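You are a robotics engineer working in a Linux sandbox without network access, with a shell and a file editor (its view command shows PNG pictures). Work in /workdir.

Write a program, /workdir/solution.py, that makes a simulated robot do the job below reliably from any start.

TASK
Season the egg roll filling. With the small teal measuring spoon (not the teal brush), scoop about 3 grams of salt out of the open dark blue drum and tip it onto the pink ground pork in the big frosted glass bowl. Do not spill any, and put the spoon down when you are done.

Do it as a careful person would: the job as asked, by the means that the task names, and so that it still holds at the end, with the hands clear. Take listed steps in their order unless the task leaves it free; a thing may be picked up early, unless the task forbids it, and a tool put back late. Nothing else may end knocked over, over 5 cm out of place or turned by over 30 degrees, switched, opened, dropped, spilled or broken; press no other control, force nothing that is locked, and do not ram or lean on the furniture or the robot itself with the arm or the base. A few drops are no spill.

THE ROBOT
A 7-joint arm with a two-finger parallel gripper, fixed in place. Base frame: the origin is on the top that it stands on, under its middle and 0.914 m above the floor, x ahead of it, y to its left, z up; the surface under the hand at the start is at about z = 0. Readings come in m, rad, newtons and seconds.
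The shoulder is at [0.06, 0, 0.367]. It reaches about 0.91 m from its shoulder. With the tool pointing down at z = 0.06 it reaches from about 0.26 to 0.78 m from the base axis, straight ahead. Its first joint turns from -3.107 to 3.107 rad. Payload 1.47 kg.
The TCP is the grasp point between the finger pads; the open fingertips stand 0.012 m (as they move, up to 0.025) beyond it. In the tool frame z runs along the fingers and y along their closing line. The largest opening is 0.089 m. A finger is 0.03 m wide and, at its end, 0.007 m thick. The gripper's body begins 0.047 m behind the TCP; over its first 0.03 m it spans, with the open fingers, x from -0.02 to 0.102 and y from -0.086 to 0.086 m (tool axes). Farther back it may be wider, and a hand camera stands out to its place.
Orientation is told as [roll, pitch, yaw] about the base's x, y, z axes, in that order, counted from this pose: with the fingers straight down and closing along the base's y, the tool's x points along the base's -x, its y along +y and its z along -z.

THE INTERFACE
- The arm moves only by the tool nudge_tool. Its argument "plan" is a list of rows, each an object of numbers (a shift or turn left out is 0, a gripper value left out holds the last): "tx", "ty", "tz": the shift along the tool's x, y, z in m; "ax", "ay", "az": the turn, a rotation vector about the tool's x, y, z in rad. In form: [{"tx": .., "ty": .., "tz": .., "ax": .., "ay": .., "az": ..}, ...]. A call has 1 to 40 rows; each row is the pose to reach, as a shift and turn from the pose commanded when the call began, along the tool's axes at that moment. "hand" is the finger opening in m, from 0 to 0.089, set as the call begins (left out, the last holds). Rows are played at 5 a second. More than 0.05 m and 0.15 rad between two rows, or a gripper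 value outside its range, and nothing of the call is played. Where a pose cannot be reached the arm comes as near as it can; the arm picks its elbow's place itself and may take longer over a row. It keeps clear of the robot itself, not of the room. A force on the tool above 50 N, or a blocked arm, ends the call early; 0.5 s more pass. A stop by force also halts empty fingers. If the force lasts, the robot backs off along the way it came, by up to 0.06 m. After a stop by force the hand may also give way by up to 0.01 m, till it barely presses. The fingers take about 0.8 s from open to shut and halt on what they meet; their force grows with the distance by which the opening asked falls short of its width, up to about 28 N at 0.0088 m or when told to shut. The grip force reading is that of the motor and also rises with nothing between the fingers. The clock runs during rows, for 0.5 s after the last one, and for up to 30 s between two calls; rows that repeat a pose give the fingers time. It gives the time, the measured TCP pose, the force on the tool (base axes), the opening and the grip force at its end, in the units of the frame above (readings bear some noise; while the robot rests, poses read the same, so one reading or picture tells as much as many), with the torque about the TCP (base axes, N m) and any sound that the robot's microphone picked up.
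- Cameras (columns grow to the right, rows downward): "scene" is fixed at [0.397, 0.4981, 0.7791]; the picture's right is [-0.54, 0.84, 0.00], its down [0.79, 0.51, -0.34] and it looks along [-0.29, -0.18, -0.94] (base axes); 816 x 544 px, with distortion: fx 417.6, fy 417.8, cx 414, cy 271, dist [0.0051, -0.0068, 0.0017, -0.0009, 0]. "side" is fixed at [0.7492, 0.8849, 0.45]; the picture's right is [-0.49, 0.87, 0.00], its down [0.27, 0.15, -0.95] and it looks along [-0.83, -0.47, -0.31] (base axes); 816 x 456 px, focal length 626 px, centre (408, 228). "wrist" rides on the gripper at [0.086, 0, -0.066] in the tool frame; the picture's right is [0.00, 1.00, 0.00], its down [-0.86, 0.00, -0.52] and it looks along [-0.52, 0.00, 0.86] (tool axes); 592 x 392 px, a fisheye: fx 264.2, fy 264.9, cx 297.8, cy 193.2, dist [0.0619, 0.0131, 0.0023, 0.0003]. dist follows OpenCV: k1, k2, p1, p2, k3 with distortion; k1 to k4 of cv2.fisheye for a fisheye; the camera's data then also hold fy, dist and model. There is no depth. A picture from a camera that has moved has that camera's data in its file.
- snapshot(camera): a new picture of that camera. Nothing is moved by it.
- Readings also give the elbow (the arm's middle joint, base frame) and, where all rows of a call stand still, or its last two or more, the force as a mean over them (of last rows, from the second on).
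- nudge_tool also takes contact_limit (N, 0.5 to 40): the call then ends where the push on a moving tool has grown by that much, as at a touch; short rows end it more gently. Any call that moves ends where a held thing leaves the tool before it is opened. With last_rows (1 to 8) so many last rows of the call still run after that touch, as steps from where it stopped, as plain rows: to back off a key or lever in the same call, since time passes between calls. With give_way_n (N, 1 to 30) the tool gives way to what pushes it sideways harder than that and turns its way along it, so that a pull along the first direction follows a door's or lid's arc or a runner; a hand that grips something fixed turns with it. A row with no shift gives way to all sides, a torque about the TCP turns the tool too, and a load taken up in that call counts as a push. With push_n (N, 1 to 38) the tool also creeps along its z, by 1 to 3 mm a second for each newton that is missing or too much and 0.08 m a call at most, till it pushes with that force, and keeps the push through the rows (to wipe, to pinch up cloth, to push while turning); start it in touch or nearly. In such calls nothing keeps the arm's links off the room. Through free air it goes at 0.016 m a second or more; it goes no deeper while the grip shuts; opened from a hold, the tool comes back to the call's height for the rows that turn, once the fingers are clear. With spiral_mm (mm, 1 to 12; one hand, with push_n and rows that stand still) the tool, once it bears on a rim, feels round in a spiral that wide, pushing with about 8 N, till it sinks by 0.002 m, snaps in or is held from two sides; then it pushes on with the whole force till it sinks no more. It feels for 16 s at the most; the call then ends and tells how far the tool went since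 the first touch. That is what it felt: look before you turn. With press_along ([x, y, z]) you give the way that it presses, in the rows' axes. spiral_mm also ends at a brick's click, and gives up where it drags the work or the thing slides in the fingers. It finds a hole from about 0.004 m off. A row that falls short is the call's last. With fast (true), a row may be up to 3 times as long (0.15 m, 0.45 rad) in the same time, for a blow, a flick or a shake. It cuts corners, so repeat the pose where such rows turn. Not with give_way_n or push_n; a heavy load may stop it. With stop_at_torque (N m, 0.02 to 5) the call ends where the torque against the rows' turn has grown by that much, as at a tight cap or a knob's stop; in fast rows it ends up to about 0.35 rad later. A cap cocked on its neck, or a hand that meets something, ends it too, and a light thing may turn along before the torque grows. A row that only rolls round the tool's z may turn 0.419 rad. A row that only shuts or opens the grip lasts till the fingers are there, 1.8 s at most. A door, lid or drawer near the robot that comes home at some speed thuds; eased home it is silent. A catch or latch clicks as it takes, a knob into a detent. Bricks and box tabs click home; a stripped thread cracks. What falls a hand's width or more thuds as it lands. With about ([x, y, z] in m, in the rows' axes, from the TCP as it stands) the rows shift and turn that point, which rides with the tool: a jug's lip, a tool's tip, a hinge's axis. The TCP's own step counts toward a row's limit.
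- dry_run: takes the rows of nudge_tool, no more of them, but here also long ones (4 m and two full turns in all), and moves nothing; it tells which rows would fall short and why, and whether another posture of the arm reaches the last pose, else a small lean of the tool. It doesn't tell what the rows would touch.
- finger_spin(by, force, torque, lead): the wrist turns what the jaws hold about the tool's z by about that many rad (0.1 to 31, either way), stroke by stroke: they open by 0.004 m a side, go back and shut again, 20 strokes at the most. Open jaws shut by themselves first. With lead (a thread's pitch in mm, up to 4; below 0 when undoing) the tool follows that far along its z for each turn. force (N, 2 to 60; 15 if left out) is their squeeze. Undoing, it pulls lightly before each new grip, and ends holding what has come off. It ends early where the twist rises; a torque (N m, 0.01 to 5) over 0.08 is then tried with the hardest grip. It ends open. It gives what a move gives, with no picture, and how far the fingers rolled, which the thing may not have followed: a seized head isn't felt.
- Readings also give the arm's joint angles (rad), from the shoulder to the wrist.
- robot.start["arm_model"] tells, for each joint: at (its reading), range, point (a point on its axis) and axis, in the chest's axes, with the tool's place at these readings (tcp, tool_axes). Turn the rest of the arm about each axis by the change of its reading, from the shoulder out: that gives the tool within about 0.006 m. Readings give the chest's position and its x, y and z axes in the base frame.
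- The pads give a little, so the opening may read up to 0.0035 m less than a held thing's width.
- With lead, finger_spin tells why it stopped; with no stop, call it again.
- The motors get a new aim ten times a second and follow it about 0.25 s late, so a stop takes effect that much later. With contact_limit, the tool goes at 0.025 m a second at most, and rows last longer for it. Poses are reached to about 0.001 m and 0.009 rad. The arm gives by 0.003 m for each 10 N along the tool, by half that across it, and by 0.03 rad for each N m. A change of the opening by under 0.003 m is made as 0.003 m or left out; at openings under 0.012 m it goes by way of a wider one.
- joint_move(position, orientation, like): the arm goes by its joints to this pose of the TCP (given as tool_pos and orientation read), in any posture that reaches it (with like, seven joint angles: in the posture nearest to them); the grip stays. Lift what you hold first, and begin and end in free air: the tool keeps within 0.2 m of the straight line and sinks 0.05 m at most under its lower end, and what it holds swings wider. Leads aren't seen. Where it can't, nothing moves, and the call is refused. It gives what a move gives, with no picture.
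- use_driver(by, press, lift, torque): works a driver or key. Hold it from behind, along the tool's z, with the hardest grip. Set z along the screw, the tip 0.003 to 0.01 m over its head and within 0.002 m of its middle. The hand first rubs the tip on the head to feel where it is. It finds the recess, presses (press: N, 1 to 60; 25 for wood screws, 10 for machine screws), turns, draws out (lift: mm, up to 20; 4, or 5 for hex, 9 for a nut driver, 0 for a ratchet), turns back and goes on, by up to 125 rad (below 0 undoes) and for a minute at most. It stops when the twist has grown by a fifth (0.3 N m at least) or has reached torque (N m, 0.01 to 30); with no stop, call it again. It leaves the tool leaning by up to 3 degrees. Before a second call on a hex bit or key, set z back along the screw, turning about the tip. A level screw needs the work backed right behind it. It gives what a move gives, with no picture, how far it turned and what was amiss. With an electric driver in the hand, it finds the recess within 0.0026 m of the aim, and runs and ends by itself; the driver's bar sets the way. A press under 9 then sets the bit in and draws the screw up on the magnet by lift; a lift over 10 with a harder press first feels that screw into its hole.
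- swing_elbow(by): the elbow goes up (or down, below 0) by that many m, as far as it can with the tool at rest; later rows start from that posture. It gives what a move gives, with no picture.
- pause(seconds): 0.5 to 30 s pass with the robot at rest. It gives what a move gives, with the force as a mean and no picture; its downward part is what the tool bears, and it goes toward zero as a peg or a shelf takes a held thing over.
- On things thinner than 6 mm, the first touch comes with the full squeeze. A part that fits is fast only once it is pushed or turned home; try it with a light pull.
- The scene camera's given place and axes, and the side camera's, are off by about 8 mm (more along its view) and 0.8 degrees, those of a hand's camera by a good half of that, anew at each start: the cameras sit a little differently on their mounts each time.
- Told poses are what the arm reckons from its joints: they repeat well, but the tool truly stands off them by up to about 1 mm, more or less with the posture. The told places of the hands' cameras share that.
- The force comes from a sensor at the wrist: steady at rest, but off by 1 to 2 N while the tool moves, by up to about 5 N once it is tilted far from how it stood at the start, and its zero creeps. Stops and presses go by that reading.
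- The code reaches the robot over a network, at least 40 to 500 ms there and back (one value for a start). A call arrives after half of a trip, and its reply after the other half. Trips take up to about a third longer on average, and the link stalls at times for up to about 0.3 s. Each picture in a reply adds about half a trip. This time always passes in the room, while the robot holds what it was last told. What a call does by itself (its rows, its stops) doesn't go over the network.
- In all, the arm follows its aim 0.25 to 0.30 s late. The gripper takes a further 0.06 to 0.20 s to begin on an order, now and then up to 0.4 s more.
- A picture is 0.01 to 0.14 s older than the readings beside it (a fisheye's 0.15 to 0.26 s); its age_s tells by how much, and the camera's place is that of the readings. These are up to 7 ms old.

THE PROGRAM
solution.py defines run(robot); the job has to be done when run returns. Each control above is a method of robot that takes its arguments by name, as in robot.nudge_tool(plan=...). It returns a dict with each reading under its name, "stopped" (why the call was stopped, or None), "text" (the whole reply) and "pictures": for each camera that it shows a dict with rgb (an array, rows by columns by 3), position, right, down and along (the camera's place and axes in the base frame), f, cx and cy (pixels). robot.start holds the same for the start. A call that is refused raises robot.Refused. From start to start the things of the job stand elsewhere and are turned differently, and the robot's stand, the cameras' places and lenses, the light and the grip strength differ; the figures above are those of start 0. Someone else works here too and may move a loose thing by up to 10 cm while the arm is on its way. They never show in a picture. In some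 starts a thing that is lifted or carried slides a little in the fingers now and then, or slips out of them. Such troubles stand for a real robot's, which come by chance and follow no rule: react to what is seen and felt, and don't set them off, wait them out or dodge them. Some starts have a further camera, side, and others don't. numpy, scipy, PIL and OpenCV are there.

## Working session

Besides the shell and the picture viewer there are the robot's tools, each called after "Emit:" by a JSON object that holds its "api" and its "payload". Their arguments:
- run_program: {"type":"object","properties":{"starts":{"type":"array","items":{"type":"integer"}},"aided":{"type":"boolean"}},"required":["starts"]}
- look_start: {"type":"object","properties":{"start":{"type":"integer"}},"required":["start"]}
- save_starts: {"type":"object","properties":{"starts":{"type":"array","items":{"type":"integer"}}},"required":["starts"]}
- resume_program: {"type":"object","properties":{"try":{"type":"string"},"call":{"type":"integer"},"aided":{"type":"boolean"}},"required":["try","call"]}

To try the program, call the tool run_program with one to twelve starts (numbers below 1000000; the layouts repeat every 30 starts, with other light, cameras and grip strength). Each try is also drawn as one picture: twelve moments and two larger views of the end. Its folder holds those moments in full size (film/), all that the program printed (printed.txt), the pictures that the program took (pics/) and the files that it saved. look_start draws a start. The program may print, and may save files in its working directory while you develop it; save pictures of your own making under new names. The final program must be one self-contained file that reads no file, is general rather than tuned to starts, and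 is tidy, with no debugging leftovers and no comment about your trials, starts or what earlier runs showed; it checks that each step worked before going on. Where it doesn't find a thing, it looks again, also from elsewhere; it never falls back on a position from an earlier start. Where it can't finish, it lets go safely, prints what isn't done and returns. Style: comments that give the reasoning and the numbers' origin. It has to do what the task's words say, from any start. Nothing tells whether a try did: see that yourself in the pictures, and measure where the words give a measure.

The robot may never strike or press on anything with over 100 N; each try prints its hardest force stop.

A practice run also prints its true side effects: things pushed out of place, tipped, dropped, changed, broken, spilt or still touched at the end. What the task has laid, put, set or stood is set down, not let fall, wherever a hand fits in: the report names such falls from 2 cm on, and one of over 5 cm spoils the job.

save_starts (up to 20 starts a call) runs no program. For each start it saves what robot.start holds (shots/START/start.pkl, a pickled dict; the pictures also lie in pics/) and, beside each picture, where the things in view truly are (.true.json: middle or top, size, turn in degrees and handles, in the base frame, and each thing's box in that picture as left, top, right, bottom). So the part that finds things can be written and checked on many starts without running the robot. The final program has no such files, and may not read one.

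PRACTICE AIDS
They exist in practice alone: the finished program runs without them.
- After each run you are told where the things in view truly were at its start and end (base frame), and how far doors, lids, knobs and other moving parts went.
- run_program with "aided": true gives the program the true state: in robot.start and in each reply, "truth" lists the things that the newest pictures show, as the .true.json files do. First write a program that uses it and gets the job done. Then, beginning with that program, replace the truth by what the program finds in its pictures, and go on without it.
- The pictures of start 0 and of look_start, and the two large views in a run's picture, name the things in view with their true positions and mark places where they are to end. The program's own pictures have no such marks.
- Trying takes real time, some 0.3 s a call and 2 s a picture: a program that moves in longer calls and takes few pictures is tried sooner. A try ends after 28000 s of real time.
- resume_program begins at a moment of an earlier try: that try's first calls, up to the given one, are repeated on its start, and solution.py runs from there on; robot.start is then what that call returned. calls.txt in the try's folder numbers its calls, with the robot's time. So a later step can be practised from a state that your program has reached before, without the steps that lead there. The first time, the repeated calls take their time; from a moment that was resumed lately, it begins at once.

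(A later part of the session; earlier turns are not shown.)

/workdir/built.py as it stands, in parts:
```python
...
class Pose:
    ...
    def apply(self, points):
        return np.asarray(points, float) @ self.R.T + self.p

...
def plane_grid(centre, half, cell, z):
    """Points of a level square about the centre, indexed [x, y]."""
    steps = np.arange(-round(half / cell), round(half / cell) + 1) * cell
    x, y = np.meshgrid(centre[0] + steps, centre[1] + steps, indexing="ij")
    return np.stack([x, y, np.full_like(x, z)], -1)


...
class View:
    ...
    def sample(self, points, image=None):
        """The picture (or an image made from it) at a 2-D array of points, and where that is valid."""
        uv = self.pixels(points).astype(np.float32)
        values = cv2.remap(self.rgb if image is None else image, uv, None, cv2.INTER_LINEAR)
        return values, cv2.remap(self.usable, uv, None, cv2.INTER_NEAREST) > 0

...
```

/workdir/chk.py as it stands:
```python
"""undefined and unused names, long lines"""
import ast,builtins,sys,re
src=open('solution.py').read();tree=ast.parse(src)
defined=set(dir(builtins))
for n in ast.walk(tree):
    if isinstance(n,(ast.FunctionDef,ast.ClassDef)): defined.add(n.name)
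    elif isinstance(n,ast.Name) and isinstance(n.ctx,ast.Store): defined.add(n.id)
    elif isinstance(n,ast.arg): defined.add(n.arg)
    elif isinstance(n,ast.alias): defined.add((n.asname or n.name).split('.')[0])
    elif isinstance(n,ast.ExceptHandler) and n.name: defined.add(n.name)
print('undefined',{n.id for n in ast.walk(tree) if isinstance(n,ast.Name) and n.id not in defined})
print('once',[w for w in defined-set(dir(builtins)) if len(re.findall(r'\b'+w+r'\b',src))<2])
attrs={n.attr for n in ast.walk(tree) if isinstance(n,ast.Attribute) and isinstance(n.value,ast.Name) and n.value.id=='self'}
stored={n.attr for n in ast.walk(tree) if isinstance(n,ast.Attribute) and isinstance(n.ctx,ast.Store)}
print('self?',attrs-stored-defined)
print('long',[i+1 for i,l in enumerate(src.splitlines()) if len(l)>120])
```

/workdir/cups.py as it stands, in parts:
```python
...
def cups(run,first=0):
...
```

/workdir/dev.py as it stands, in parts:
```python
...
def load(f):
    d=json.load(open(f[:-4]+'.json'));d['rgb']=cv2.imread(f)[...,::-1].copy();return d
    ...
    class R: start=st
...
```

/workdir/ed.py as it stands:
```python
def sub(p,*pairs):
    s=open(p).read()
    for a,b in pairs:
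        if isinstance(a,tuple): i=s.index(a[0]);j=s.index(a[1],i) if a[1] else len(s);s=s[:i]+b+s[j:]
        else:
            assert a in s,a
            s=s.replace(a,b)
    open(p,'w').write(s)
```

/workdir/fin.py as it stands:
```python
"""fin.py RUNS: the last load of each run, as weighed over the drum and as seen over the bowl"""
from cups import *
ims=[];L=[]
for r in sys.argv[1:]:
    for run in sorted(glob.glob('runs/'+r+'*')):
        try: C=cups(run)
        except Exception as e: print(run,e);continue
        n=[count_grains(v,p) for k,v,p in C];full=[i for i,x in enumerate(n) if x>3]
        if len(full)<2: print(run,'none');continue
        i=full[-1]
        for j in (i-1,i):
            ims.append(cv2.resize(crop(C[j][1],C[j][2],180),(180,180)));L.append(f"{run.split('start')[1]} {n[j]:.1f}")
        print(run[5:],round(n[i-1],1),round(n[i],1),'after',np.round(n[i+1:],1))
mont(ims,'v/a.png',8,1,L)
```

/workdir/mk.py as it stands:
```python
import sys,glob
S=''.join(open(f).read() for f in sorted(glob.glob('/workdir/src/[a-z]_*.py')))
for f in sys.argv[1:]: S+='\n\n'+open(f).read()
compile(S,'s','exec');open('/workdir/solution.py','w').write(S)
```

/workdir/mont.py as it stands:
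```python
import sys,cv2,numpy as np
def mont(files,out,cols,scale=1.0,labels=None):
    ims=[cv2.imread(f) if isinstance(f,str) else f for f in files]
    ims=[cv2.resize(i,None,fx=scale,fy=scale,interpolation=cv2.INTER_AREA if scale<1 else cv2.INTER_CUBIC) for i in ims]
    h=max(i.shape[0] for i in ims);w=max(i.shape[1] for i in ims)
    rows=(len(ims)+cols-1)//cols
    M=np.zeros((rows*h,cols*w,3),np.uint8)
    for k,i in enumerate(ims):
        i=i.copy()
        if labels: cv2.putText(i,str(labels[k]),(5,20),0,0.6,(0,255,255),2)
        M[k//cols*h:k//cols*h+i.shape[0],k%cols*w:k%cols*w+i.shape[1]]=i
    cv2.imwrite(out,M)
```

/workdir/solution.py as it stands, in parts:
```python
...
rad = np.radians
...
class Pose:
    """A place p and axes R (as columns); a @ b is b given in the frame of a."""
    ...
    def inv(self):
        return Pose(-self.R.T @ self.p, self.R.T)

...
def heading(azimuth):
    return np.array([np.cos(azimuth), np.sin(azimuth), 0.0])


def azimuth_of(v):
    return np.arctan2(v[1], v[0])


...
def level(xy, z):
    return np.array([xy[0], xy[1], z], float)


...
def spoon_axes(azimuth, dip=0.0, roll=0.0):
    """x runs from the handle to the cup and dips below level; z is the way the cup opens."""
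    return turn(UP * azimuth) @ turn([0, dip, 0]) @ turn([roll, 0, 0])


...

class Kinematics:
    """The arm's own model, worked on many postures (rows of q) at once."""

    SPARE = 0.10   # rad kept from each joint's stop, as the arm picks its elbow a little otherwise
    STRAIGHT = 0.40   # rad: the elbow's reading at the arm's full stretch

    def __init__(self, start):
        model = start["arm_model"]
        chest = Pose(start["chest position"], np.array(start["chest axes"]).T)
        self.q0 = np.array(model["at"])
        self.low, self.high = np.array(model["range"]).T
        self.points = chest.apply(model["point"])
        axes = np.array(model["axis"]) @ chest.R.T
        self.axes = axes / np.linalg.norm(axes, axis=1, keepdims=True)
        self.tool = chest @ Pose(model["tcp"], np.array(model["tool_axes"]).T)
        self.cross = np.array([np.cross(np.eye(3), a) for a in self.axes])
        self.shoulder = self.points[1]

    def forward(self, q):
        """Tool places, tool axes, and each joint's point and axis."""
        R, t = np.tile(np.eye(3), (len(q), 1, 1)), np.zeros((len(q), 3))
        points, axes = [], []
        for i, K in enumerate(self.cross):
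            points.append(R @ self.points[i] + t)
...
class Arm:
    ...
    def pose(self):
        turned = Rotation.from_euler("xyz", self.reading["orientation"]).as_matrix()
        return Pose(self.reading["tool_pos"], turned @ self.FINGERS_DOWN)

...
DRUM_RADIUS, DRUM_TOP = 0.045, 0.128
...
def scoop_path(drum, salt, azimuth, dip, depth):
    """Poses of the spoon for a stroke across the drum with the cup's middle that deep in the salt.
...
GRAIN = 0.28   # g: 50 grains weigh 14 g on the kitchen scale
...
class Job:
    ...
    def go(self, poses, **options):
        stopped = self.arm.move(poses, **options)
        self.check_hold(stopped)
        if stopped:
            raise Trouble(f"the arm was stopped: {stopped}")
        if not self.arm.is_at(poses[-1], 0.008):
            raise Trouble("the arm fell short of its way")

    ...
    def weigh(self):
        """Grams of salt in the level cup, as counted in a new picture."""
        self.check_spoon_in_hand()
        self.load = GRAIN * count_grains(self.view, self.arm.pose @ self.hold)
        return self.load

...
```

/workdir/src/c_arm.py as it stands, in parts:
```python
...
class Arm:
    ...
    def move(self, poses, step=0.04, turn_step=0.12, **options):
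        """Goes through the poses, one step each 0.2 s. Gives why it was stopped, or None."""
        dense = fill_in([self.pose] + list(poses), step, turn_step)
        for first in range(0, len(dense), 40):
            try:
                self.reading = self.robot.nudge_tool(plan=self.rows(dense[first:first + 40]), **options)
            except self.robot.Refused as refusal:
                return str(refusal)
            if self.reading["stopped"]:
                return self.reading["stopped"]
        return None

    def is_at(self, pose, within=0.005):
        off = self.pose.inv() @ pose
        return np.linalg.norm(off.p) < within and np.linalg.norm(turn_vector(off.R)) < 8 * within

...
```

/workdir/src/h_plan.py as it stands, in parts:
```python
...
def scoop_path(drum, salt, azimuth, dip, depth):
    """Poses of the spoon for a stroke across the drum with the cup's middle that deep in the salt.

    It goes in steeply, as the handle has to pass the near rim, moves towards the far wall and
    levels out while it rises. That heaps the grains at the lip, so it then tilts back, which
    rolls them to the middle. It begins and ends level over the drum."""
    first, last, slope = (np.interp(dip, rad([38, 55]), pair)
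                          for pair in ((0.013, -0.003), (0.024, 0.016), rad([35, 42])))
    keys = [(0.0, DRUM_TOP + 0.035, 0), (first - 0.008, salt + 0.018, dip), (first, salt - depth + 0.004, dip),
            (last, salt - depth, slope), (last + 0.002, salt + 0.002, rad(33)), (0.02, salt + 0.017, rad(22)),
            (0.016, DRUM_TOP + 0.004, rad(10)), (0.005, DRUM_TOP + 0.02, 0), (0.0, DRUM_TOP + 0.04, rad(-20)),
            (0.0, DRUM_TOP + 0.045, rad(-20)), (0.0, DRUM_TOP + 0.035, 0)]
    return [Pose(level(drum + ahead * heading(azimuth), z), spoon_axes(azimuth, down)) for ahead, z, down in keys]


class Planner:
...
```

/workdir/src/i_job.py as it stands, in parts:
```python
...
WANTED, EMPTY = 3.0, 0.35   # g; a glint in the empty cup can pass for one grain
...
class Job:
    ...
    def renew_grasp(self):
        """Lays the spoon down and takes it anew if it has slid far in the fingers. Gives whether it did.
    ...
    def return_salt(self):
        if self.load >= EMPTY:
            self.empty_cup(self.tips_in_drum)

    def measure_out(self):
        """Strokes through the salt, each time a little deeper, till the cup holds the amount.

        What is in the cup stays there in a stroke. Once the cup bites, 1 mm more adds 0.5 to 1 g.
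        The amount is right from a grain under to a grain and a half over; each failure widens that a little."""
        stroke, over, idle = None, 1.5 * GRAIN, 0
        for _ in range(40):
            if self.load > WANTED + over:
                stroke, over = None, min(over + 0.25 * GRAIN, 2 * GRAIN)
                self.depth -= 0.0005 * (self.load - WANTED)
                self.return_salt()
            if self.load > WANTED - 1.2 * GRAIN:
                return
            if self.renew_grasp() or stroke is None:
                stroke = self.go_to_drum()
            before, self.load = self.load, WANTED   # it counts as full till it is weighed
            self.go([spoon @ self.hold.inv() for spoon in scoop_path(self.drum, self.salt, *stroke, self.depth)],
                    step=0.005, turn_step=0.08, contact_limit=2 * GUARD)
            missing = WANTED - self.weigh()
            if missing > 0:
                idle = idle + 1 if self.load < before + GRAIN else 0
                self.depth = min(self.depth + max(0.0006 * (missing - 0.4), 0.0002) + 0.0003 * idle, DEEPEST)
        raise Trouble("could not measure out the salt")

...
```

View /workdir/v/a.png

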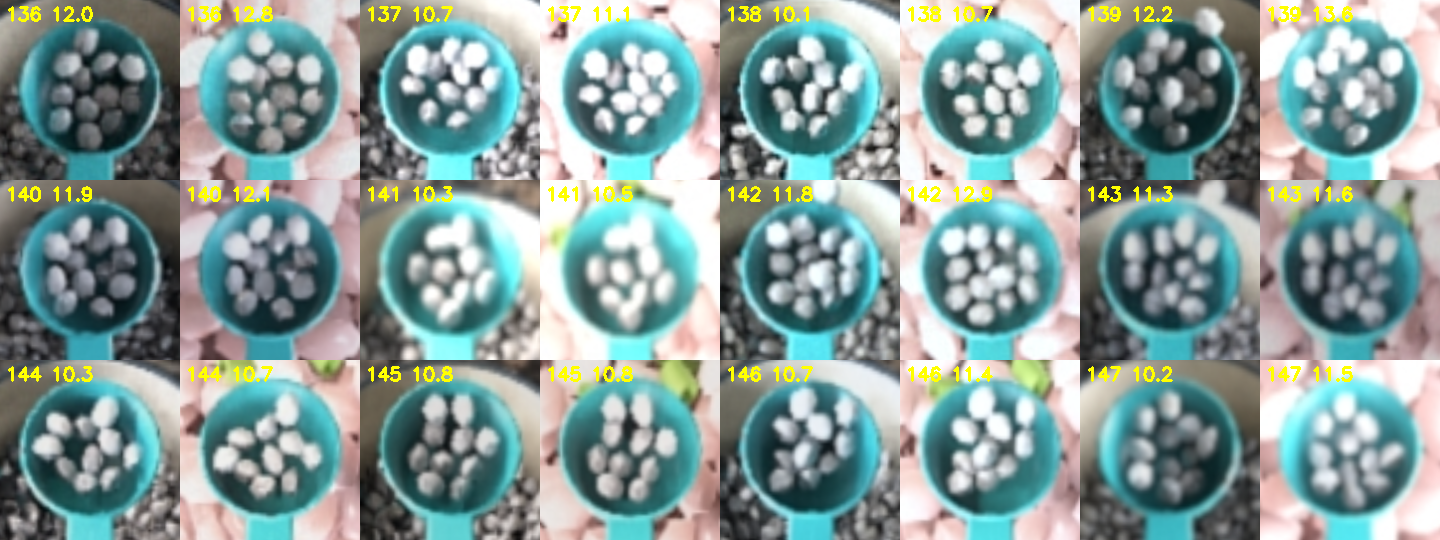

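```bash
cd /workdir && cat > t1.py <<'E'
from cups import *
ims=[];L=[]
for run,ks in (('139',(47,50,53,54,55,63,64,65)),('142',(32,33,34,35)),('143',(-3,-2,-1))):
    C=cups('runs/047_start'+run);D={k:(v,p) for k,v,p in C}
    for k in ks:
        v,p=D[k] if k>0 else C[k][1:]
        ims.append(v.sample(p.apply(plane_grid([0.008,0],.032,.064/250,0)))[0][::-1,::-1,::-1].copy());L.append(f'{run}:{k}')
mont(ims,'v/a.png',5,1,L)
E
python t1.py
```

```text
(no output)
```

View /workdir/v/a.png

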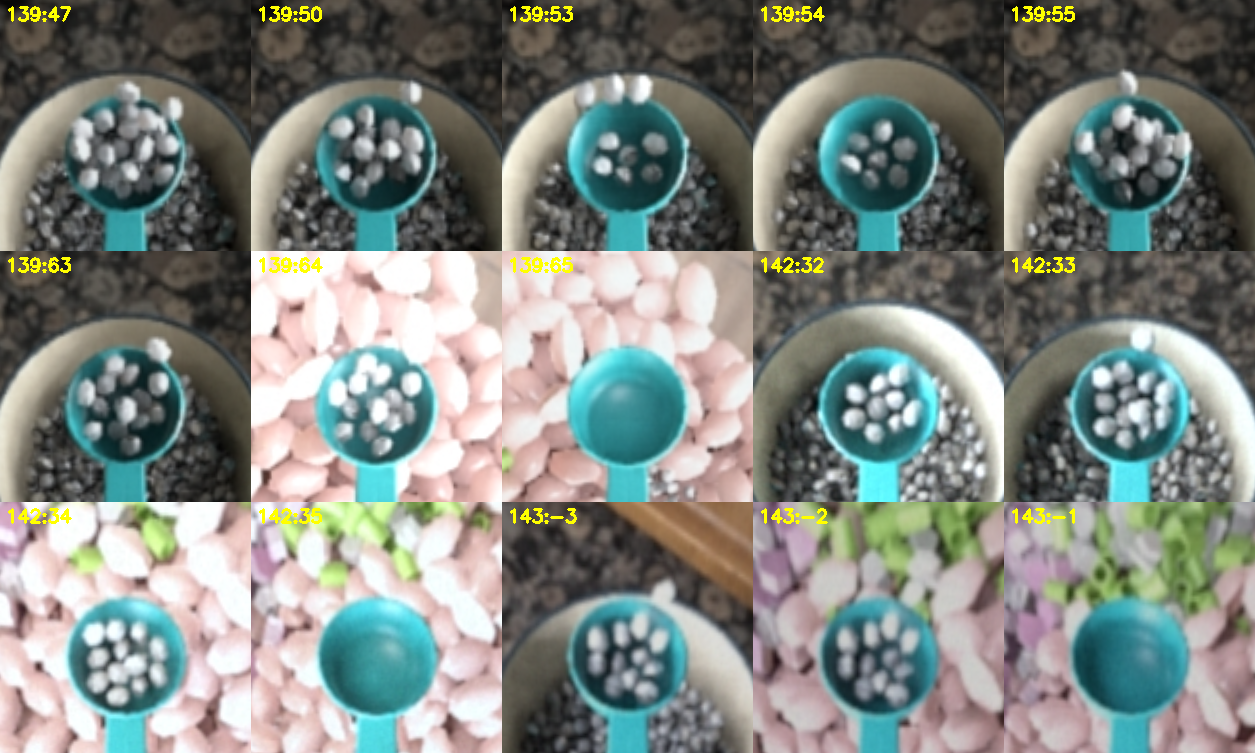

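```bash
cd /workdir && cp solution.py sol_047.py && cat > t1.py <<'E'
from cups import *
C=cups('runs/047_start139');D={k:(v,p) for k,v,p in C}
v,p=D[53];h=v.tool.inv()@p;m=v.told.inv()@v.pose
print(p.p,np.degrees(azimuth_of(p.R[:,0])))
f=lambda P:f"Pose({P.p.round(5).tolist()},{P.R.round(6).tolist()})"
open('xs.py','w').write(f"HOLD={f(h)}\nMOUNT={f(m)}\n"+'''
class Kinematics:
    def __init__(s,st): pass
SHOTS=[]
def setup(robot):
    j=Job(robot);j.hold,j.mount=HOLD,MOUNT;j.drum=np.array([.26,.46,0]);j.salt=.094
    j.az=azimuth_of((j.arm.pose@j.hold).R[:,0]);return j
def shot(j,label):
    g=j.weigh();p=j.arm.pose@j.hold
    im=j.view.sample(p.apply(plane_grid([0.003,0],.025,.05/160,0)))[0][::-1,::-1,::-1].copy()
    cv2.putText(im,f"{label} {g/GRAIN:.1f}",(2,156),0,.42,(0,255,255),1);SHOTS.append(im)
    A=SHOTS+[0*im]*(-len(SHOTS)%10)
    cv2.imwrite('sheet.png',np.vstack([np.hstack(A[i:i+10]) for i in range(0,len(A),10)]));return g
def spoon_go(j,keys,**k):
    j.go([Pose(level(j.drum+a*heading(j.az),z),spoon_axes(j.az,rad(d),rad(r)))@j.hold.inv() for a,z,d,r in keys],**{'step':.005,'turn_step':.08,**k})
''')
E
python t1.py && cat > x.py <<'E'
def run(robot):
    j=setup(robot);shot(j,'start');T=DRUM_TOP
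    for d in (25,35,45,55):
        spoon_go(j,[(0,T+.005,d,0)]*1+[(0,T+.004,d,0),(0,T+.035,0,0)]);shot(j,f'dip{d}')
    for depth in (.0035,.004,.0045,.005,.0055,.006,.0065):
        j.go([s@j.hold.inv() for s in scoop_path(j.drum,j.salt,j.az,rad(55),depth)],step=.005,turn_step=.08,contact_limit=12)
        shot(j,f's{depth*1000:.1f}')
        spoon_go(j,[(0,T+.005,55,0),(0,T+.004,55,0),(0,T+.035,0,0),(0,T+.04,-20,0),(0,T+.045,-20,0),(0,T+.035,0,0)]);shot(j,'dip55')
E
python mk.py xs.py x.py && python chk.py
```

```text
[0.2575 0.4622 0.1618] -0.34102832593953236
undefined set()
once ['st', '__matmul__']
self? set()
long [1670, 1671, 1686, 1694, 1696]
```

Emit:
{"api": "resume_program", "payload": {"try": "runs/047_start139", "call": 241}}

```text
start 139: the program ran to its end; ended at 710 s after 63 calls; force stops 0; side effects: measuring spoon is still touched; picture: runs/048_start139/film.png
truly, at the start (base frame, m): teal measuring spoon middle [0.056, 0.424, 0.003], turned 88.0 degrees; salt drum middle [0.26, 0.46, 0.064], turned 0.0 degrees; frosted glass bowl middle [0.02, 0.676, 0.078], turned 0.0 degrees; teal pastry brush middle [-0.112, 0.391, 0.062], turned 109.0 degrees; cornstarch lid middle [-0.245, 0.247, 0.148], turned 0.0 degrees; brush cup middle [-0.105, 0.375, 0.038], turned 0.0 degrees; carrot piece middle [-0.149, 0.597, 0.02], turned 100.0 degrees; carrot piece middle [-0.136, 0.624, 0.023], turned 20.0 degrees; big fluted bowl middle [-0.297, 0.511, 0.054], turned 0.0 degrees; cornstarch canister middle [-0.245, 0.247, 0.076], turned 0.0 degrees; egg roll wrapper middle [0.041, 0.26, 0.005], its own corners [[-0.057, 0.177, 0.003], [0.12, 0.161, 0.005], [0.136, 0.339, 0.005], [-0.041, 0.355, 0.004]], 100% lying open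; egg roll wrapper middle [0.038, 0.258, 0.003], its own corners [[-0.056, 0.172, 0.002], [0.121, 0.162, 0.002], [0.132, 0.34, 0.003], [-0.046, 0.35, 0.002]], 100% lying open; egg roll wrapper middle [0.043, 0.255, 0.004], its own corners [[-0.04, 0.158, 0.004], [0.137, 0.17, 0.004], [0.126, 0.348, 0.004], [-0.052, 0.336, 0.004]], 100% lying open; egg roll wrapper middle [0.044, 0.259, 0.002], its own corners [[-0.043, 0.165, 0.002], [0.135, 0.171, 0.001], [0.13, 0.349, 0.002], [-0.048, 0.343, 0.002]], 100% lying open; garlic powder lid middle [-0.24, 0.665, 0.008], turned 0.0 degrees
truly, at the end (base frame, m): teal measuring spoon middle [0.205, 0.459, 0.155], turned -180.0 degrees; salt drum middle [0.26, 0.46, 0.064], turned 0.0 degrees; frosted glass bowl middle [0.02, 0.676, 0.078], turned 0.0 degrees; egg roll middle [0.237, 0.27, 0.018], turned 87.0 degrees; egg roll middle [0.282, 0.27, 0.018], turned 90.0 degrees; egg roll middle [0.327, 0.27, 0.018], turned 93.0 degrees; steel tray middle [0.33, 0.27, 0.009], turned 0.0 degrees; egg roll wrapper middle [0.041, 0.26, 0.005], its own corners [[-0.057, 0.177, 0.003], [0.12, 0.161, 0.005], [0.136, 0.339, 0.005], [-0.041, 0.355, 0.004]], 100% lying open; egg roll wrapper middle [0.044, 0.259, 0.002], its own corners [[-0.043, 0.165, 0.002], [0.135, 0.171, 0.001], [0.13, 0.349, 0.002], [-0.048, 0.343, 0.002]], 100% lying open; egg roll wrapper middle [0.043, 0.255, 0.004], its own corners [[-0.04, 0.158, 0.004], [0.137, 0.17, 0.004], [0.126, 0.348, 0.004], [-0.052, 0.336, 0.004]], 100% lying open; egg roll wrapper middle [0.038, 0.258, 0.003], its own corners [[-0.056, 0.172, 0.002], [0.121, 0.162, 0.002], [0.132, 0.34, 0.003], [-0.046, 0.35, 0.002]], 100% lying open; egg roll wrapper middle [0.041, 0.257, 0.001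], its own corners [[-0.051, 0.168, 0.001], [0.128, 0.164, 0.001], [0.132, 0.343, 0.001], [-0.047, 0.346, 0.001]], 100% lying open; egg roll middle [0.372, 0.27, 0.018], turned 96.0 degrees; teal pastry brush middle [-0.112, 0.391, 0.062], turned 109.0 degrees; brush cup middle [-0.105, 0.375, 0.038], turned 0.0 degrees; egg middle [0.502, 0.527, 0.025], turned -11.0 degrees
truly, parts that move: kitchen scale tare button slides from 0 (shut) to 2 (open) mm: -0 at the start, -0 to -0 on the way, -0 at the end
```

View /workdir/runs/048_start139/sheet.png

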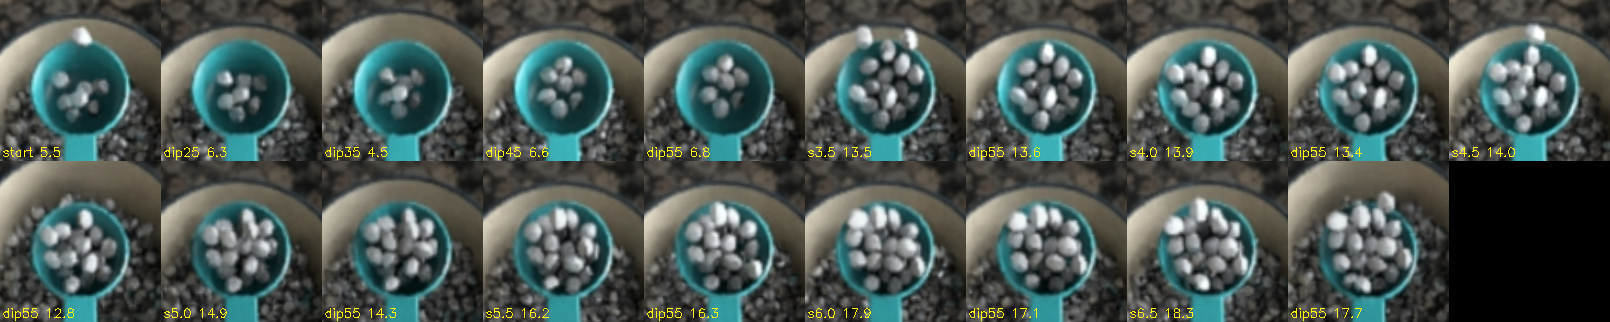

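```bash
cd /workdir && python - <<'E'
from dev import *
fs=sorted(glob.glob('runs/048_start139/pics/*_wrist.png'))
for f in fs:
    d=json.load(open(f[:-4]+'.json'));print(f[-13:],np.round(d['position'],4),np.round(d['along'],3),d.get('age_s'))
mont([cv2.imread(f) for f in fs[9:12]],'v/a.png',3,1,['a','b','c'])
E
tail -64 runs/048_start139/calls.txt | awk '{printf "%s:%s:%s ", $1,$2,substr($4,1,2)}'
```

```text
273_wrist.png [0.1884 0.4596 0.2931] [ 0.186  0.018 -0.982] 0.22
275_wrist.png [0.1884 0.4596 0.2931] [ 0.186  0.018 -0.982] 0.216
278_wrist.png [0.1956 0.4599 0.2953] [ 0.163  0.018 -0.986] 0.203
281_wrist.png [0.1957 0.4578 0.2944] [ 0.164  0.017 -0.986] 0.203
284_wrist.png [0.1942 0.4598 0.2949] [ 0.196  0.009 -0.981] 0.222
287_wrist.png [0.1968 0.4589 0.2953] [ 0.178  0.011 -0.984] 0.208
292_wrist.png [0.1956 0.4599 0.2944] [ 0.188  0.007 -0.982] 0.207
295_wrist.png [0.195 0.459 0.295] [ 0.192  0.015 -0.981] 0.201
299_wrist.png [0.1951 0.4598 0.2947] [ 0.19   0.012 -0.982] 0.21
303_wrist.png [0.1949 0.4581 0.2951] [ 0.189  0.017 -0.982] 0.227
307_wrist.png [0.1948 0.4593 0.2953] [ 0.186  0.019 -0.982] 0.22
310_wrist.png [0.1949 0.4582 0.2947] [ 0.193  0.02  -0.981] 0.214
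315_wrist.png [0.1987 0.4586 0.2953] [ 0.23   0.01  -0.973] 0.22
318_wrist.png [0.1971 0.4584 0.2958] [ 0.246  0.017 -0.969] 0.227
322_wrist.png [0.197  0.4579 0.2961] [ 0.256  0.02  -0.967] 0.21
325_wrist.png [0.1977 0.4577 0.2963] [ 0.249  0.017 -0.968] 0.227
330_wrist.png [0.199  0.4573 0.2957] [ 0.246  0.023 -0.969] 0.199
333_wrist.png [0.1986 0.4583 0.2967] [ 0.248  0.017 -0.969] 0.217
337_wrist.png [0.1982 0.4569 0.2963] [ 0.249  0.03  -0.968] 0.212
340_wrist.png [0.1977 0.455  0.2957] [ 0.249  0.041 -0.968] 0.2
241:539.2:sn 242:540.2:pa 243:540.3:sn 244:543.6:nu 245:544.6:pa 246:544.7:sn 247:548.8:nu 248:549.8:pa 249:549.9:sn 250:554.7:nu 251:555.8:pa 252:555.9:sn 253:561.9:nu 254:563.0:pa 255:563.0:sn 256:571.7:nu 257:573.0:nu 258:574.1:pa 259:574.2:sn 260:582.7:nu 261:583.7:pa 262:583.8:sn 263:593.3:nu 264:594.4:nu 265:595.5:pa 266:595.5:sn 267:604.0:nu 268:605.1:pa 269:605.1:sn 270:613.8:nu 271:615.2:nu 272:616.3:pa 273:616.3:sn 274:624.8:nu 275:625.9:pa 276:625.9:sn 277:634.6:nu 278:636.5:nu 279:637.5:pa 280:637.6:sn 281:645.5:nu 282:646.5:pa 283:646.6:sn 284:655.6:nu 285:657.2:nu 286:658.2:pa 287:658.3:sn 288:666.5:nu 289:667.5:pa 290:667.6:sn 291:676.8:nu 292:678.3:nu 293:679.4:pa 294:679.4:sn 295:687.5:nu 296:688.6:pa 297:688.6:sn 298:697.9:nu 299:699.5:nu 300:700.5:pa 301:700.6:sn 302:708.7:nu 303:709.7:pa 304:709.8:sn 
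```

View /workdir/v/a.png

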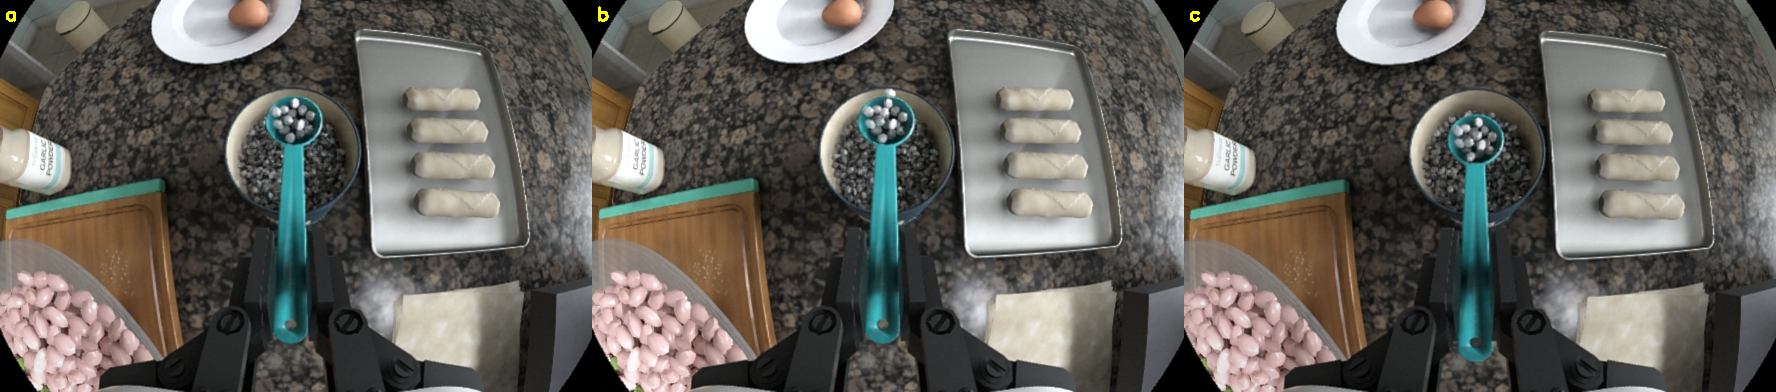

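```bash
cd /workdir && python - <<'E'
from ed import sub
sub('src/h_plan.py',
(('    It goes in steeply, as the handle','    return [Pose(level(drum + ahead'),'''    It goes in steeply, as the handle has to pass the near rim, moves towards the far wall and
    levels out while it rises. A nod then sheds grains that perch on the lip and would fall off on
    the way, and a tilt back rolls the rest to the middle. It begins and ends level over the drum."""
    first, last, slope = (np.interp(dip, rad([38, 55]), pair)
                          for pair in ((0.013, -0.003), (0.024, 0.016), rad([35, 42])))
    stroke = [(first - 0.008, salt + 0.018, dip), (first, salt - depth + 0.004, dip), (last, salt - depth, slope),
              (last + 0.002, salt + 0.002, rad(33)), (0.02, salt + 0.017, rad(22)), (0.016, DRUM_TOP, rad(14))]
    nod = [(0.006, DRUM_TOP + 0.002, rad(38)), (0.005, DRUM_TOP + 0.008, rad(38)), (0.005, DRUM_TOP + 0.02, 0)]
    tilt_back = [(0.0, DRUM_TOP + 0.04, rad(-20)), (0.0, DRUM_TOP + 0.045, rad(-20))]
    rest = [(0.0, DRUM_TOP + 0.035, 0)]
    keys = rest + stroke + nod + tilt_back + rest
'''))
sub('src/i_job.py',
(('        The amount is right from a grain','            if self.renew_grasp() or'),'''        The amount is right within a grain and a quarter; each failure widens that a little."""
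        stroke, slack, idle = None, 1.25 * GRAIN, 0
        for _ in range(50):
            if self.load > WANTED + slack:
                stroke, slack = None, min(slack + 0.1 * GRAIN, 1.6 * GRAIN)
                self.depth -= 0.0005 * (self.load - WANTED)
                self.return_salt()
            if self.load > WANTED - slack:
                return
'''))
sub('src/c_arm.py',
('''        for first in range(0, len(dense), 40):
            try:
''','''        for first in range(0, len(dense), 40):
            if first and not self.is_at(dense[first - 1]):
                return "it fell short of its way"
            try:
'''))
E
sed -n '/def measure_out/,/def sprinkle/p' src/i_job.py; cat t.py
```

```text
    def measure_out(self):
        """Strokes through the salt, each time a little deeper, till the cup holds the amount.

        What is in the cup stays there in a stroke. Once the cup bites, 1 mm more adds 0.5 to 1 g.
        The amount is right within a grain and a quarter; each failure widens that a little."""
        stroke, slack, idle = None, 1.25 * GRAIN, 0
        for _ in range(50):
            if self.load > WANTED + slack:
                stroke, slack = None, min(slack + 0.1 * GRAIN, 1.6 * GRAIN)
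                self.depth -= 0.0005 * (self.load - WANTED)
                self.return_salt()
            if self.load > WANTED - slack:
                return
            if self.renew_grasp() or stroke is None:
                stroke = self.go_to_drum()
            before, self.load = self.load, WANTED   # it counts as full till it is weighed
            self.go([spoon @ self.hold.inv() for spoon in scoop_path(self.drum, self.salt, *stroke, self.depth)],
                    step=0.005, turn_step=0.08, contact_limit=2 * GUARD)
            missing = WANTED - self.weigh()
            if missing > 0:
                idle = idle + 1 if self.load < before + GRAIN else 0
                self.depth = min(self.depth + max(0.0006 * (missing - 0.4), 0.0002) + 0.0003 * idle, DEEPEST)
        raise Trouble("could not measure out the salt")

    def sprinkle(self):
from dev import *
from multiprocessing import Pool
def frame(s):
    th=truth_of(s);b=np.array(th['frosted glass bowl']['centre']);d=np.array(th['salt drum']['centre']);a=azimuth_of(d-b)
    return Pose(level(b,0),turn(UP*a))
C=np.array([frame(s).inv().apply(truth_of(s)['teal measuring spoon']['centre']) for s in range(30) if s not in(23,29,14)])
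def one(a):
    run,k=a;job=JOBS[run];rng=np.random.default_rng(k)
    s=int(run.split('start')[-1]);c=C[rng.integers(len(C))]+rng.normal(0,.012,3);az=rng.uniform(-np.pi,np.pi)
    job.spoon=sp=lying(frame(s).apply(c)+.0495*heading(az),az);P=job.planner
    if job.room.clearance(sp.apply(SPOON_BODY)).min()<.004: return None
    t=time.time()
    if job.plans_for(P.grasps(sp,job.choices),-.15): r='work'
    elif job.plans_for(P.grasps(sp,ANY_GRASPS),-.2): r='any'
    elif pl:=job.plans_for(P.slides(sp,ANY_GRASPS[::3])): r=f"slide {pl[0].merit:.2f}"
    elif job.plans_for(P.grasps(sp,ANY_GRASPS)): r='tight'
    else: r=f'NONE {k} {c[:2]} {np.degrees(az):.0f}'
    return r+f' {time.time()-t:.0f}s'*(r[0] in 'sN')
JOBS={}
for run in ('runs/025_start102','runs/019_start68'):
    JOBS[run]=job=replay(run,5 if '102' not in run else None);job.choices=job.work_grasps()
print(C.min(0),C.max(0),os.cpu_count())
from collections import Counter
with Pool() as p:
    for run in JOBS:
        R=p.map(one,[(run,k) for k in range(50)]);print(run,Counter(R),flush=True)
```

```bash
cd /workdir && sed -i 's/not self.is_at(dense\[first - 1\]):/not self.is_at(dense[first - 1], 0.01):/' src/c_arm.py && python mk.py tr.py && python chk.py && python -c "import solution"
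```

```text
undefined set()
once ['__getattr__', '__matmul__']
self? set()
long [1685, 1688, 1692, 1702]
```

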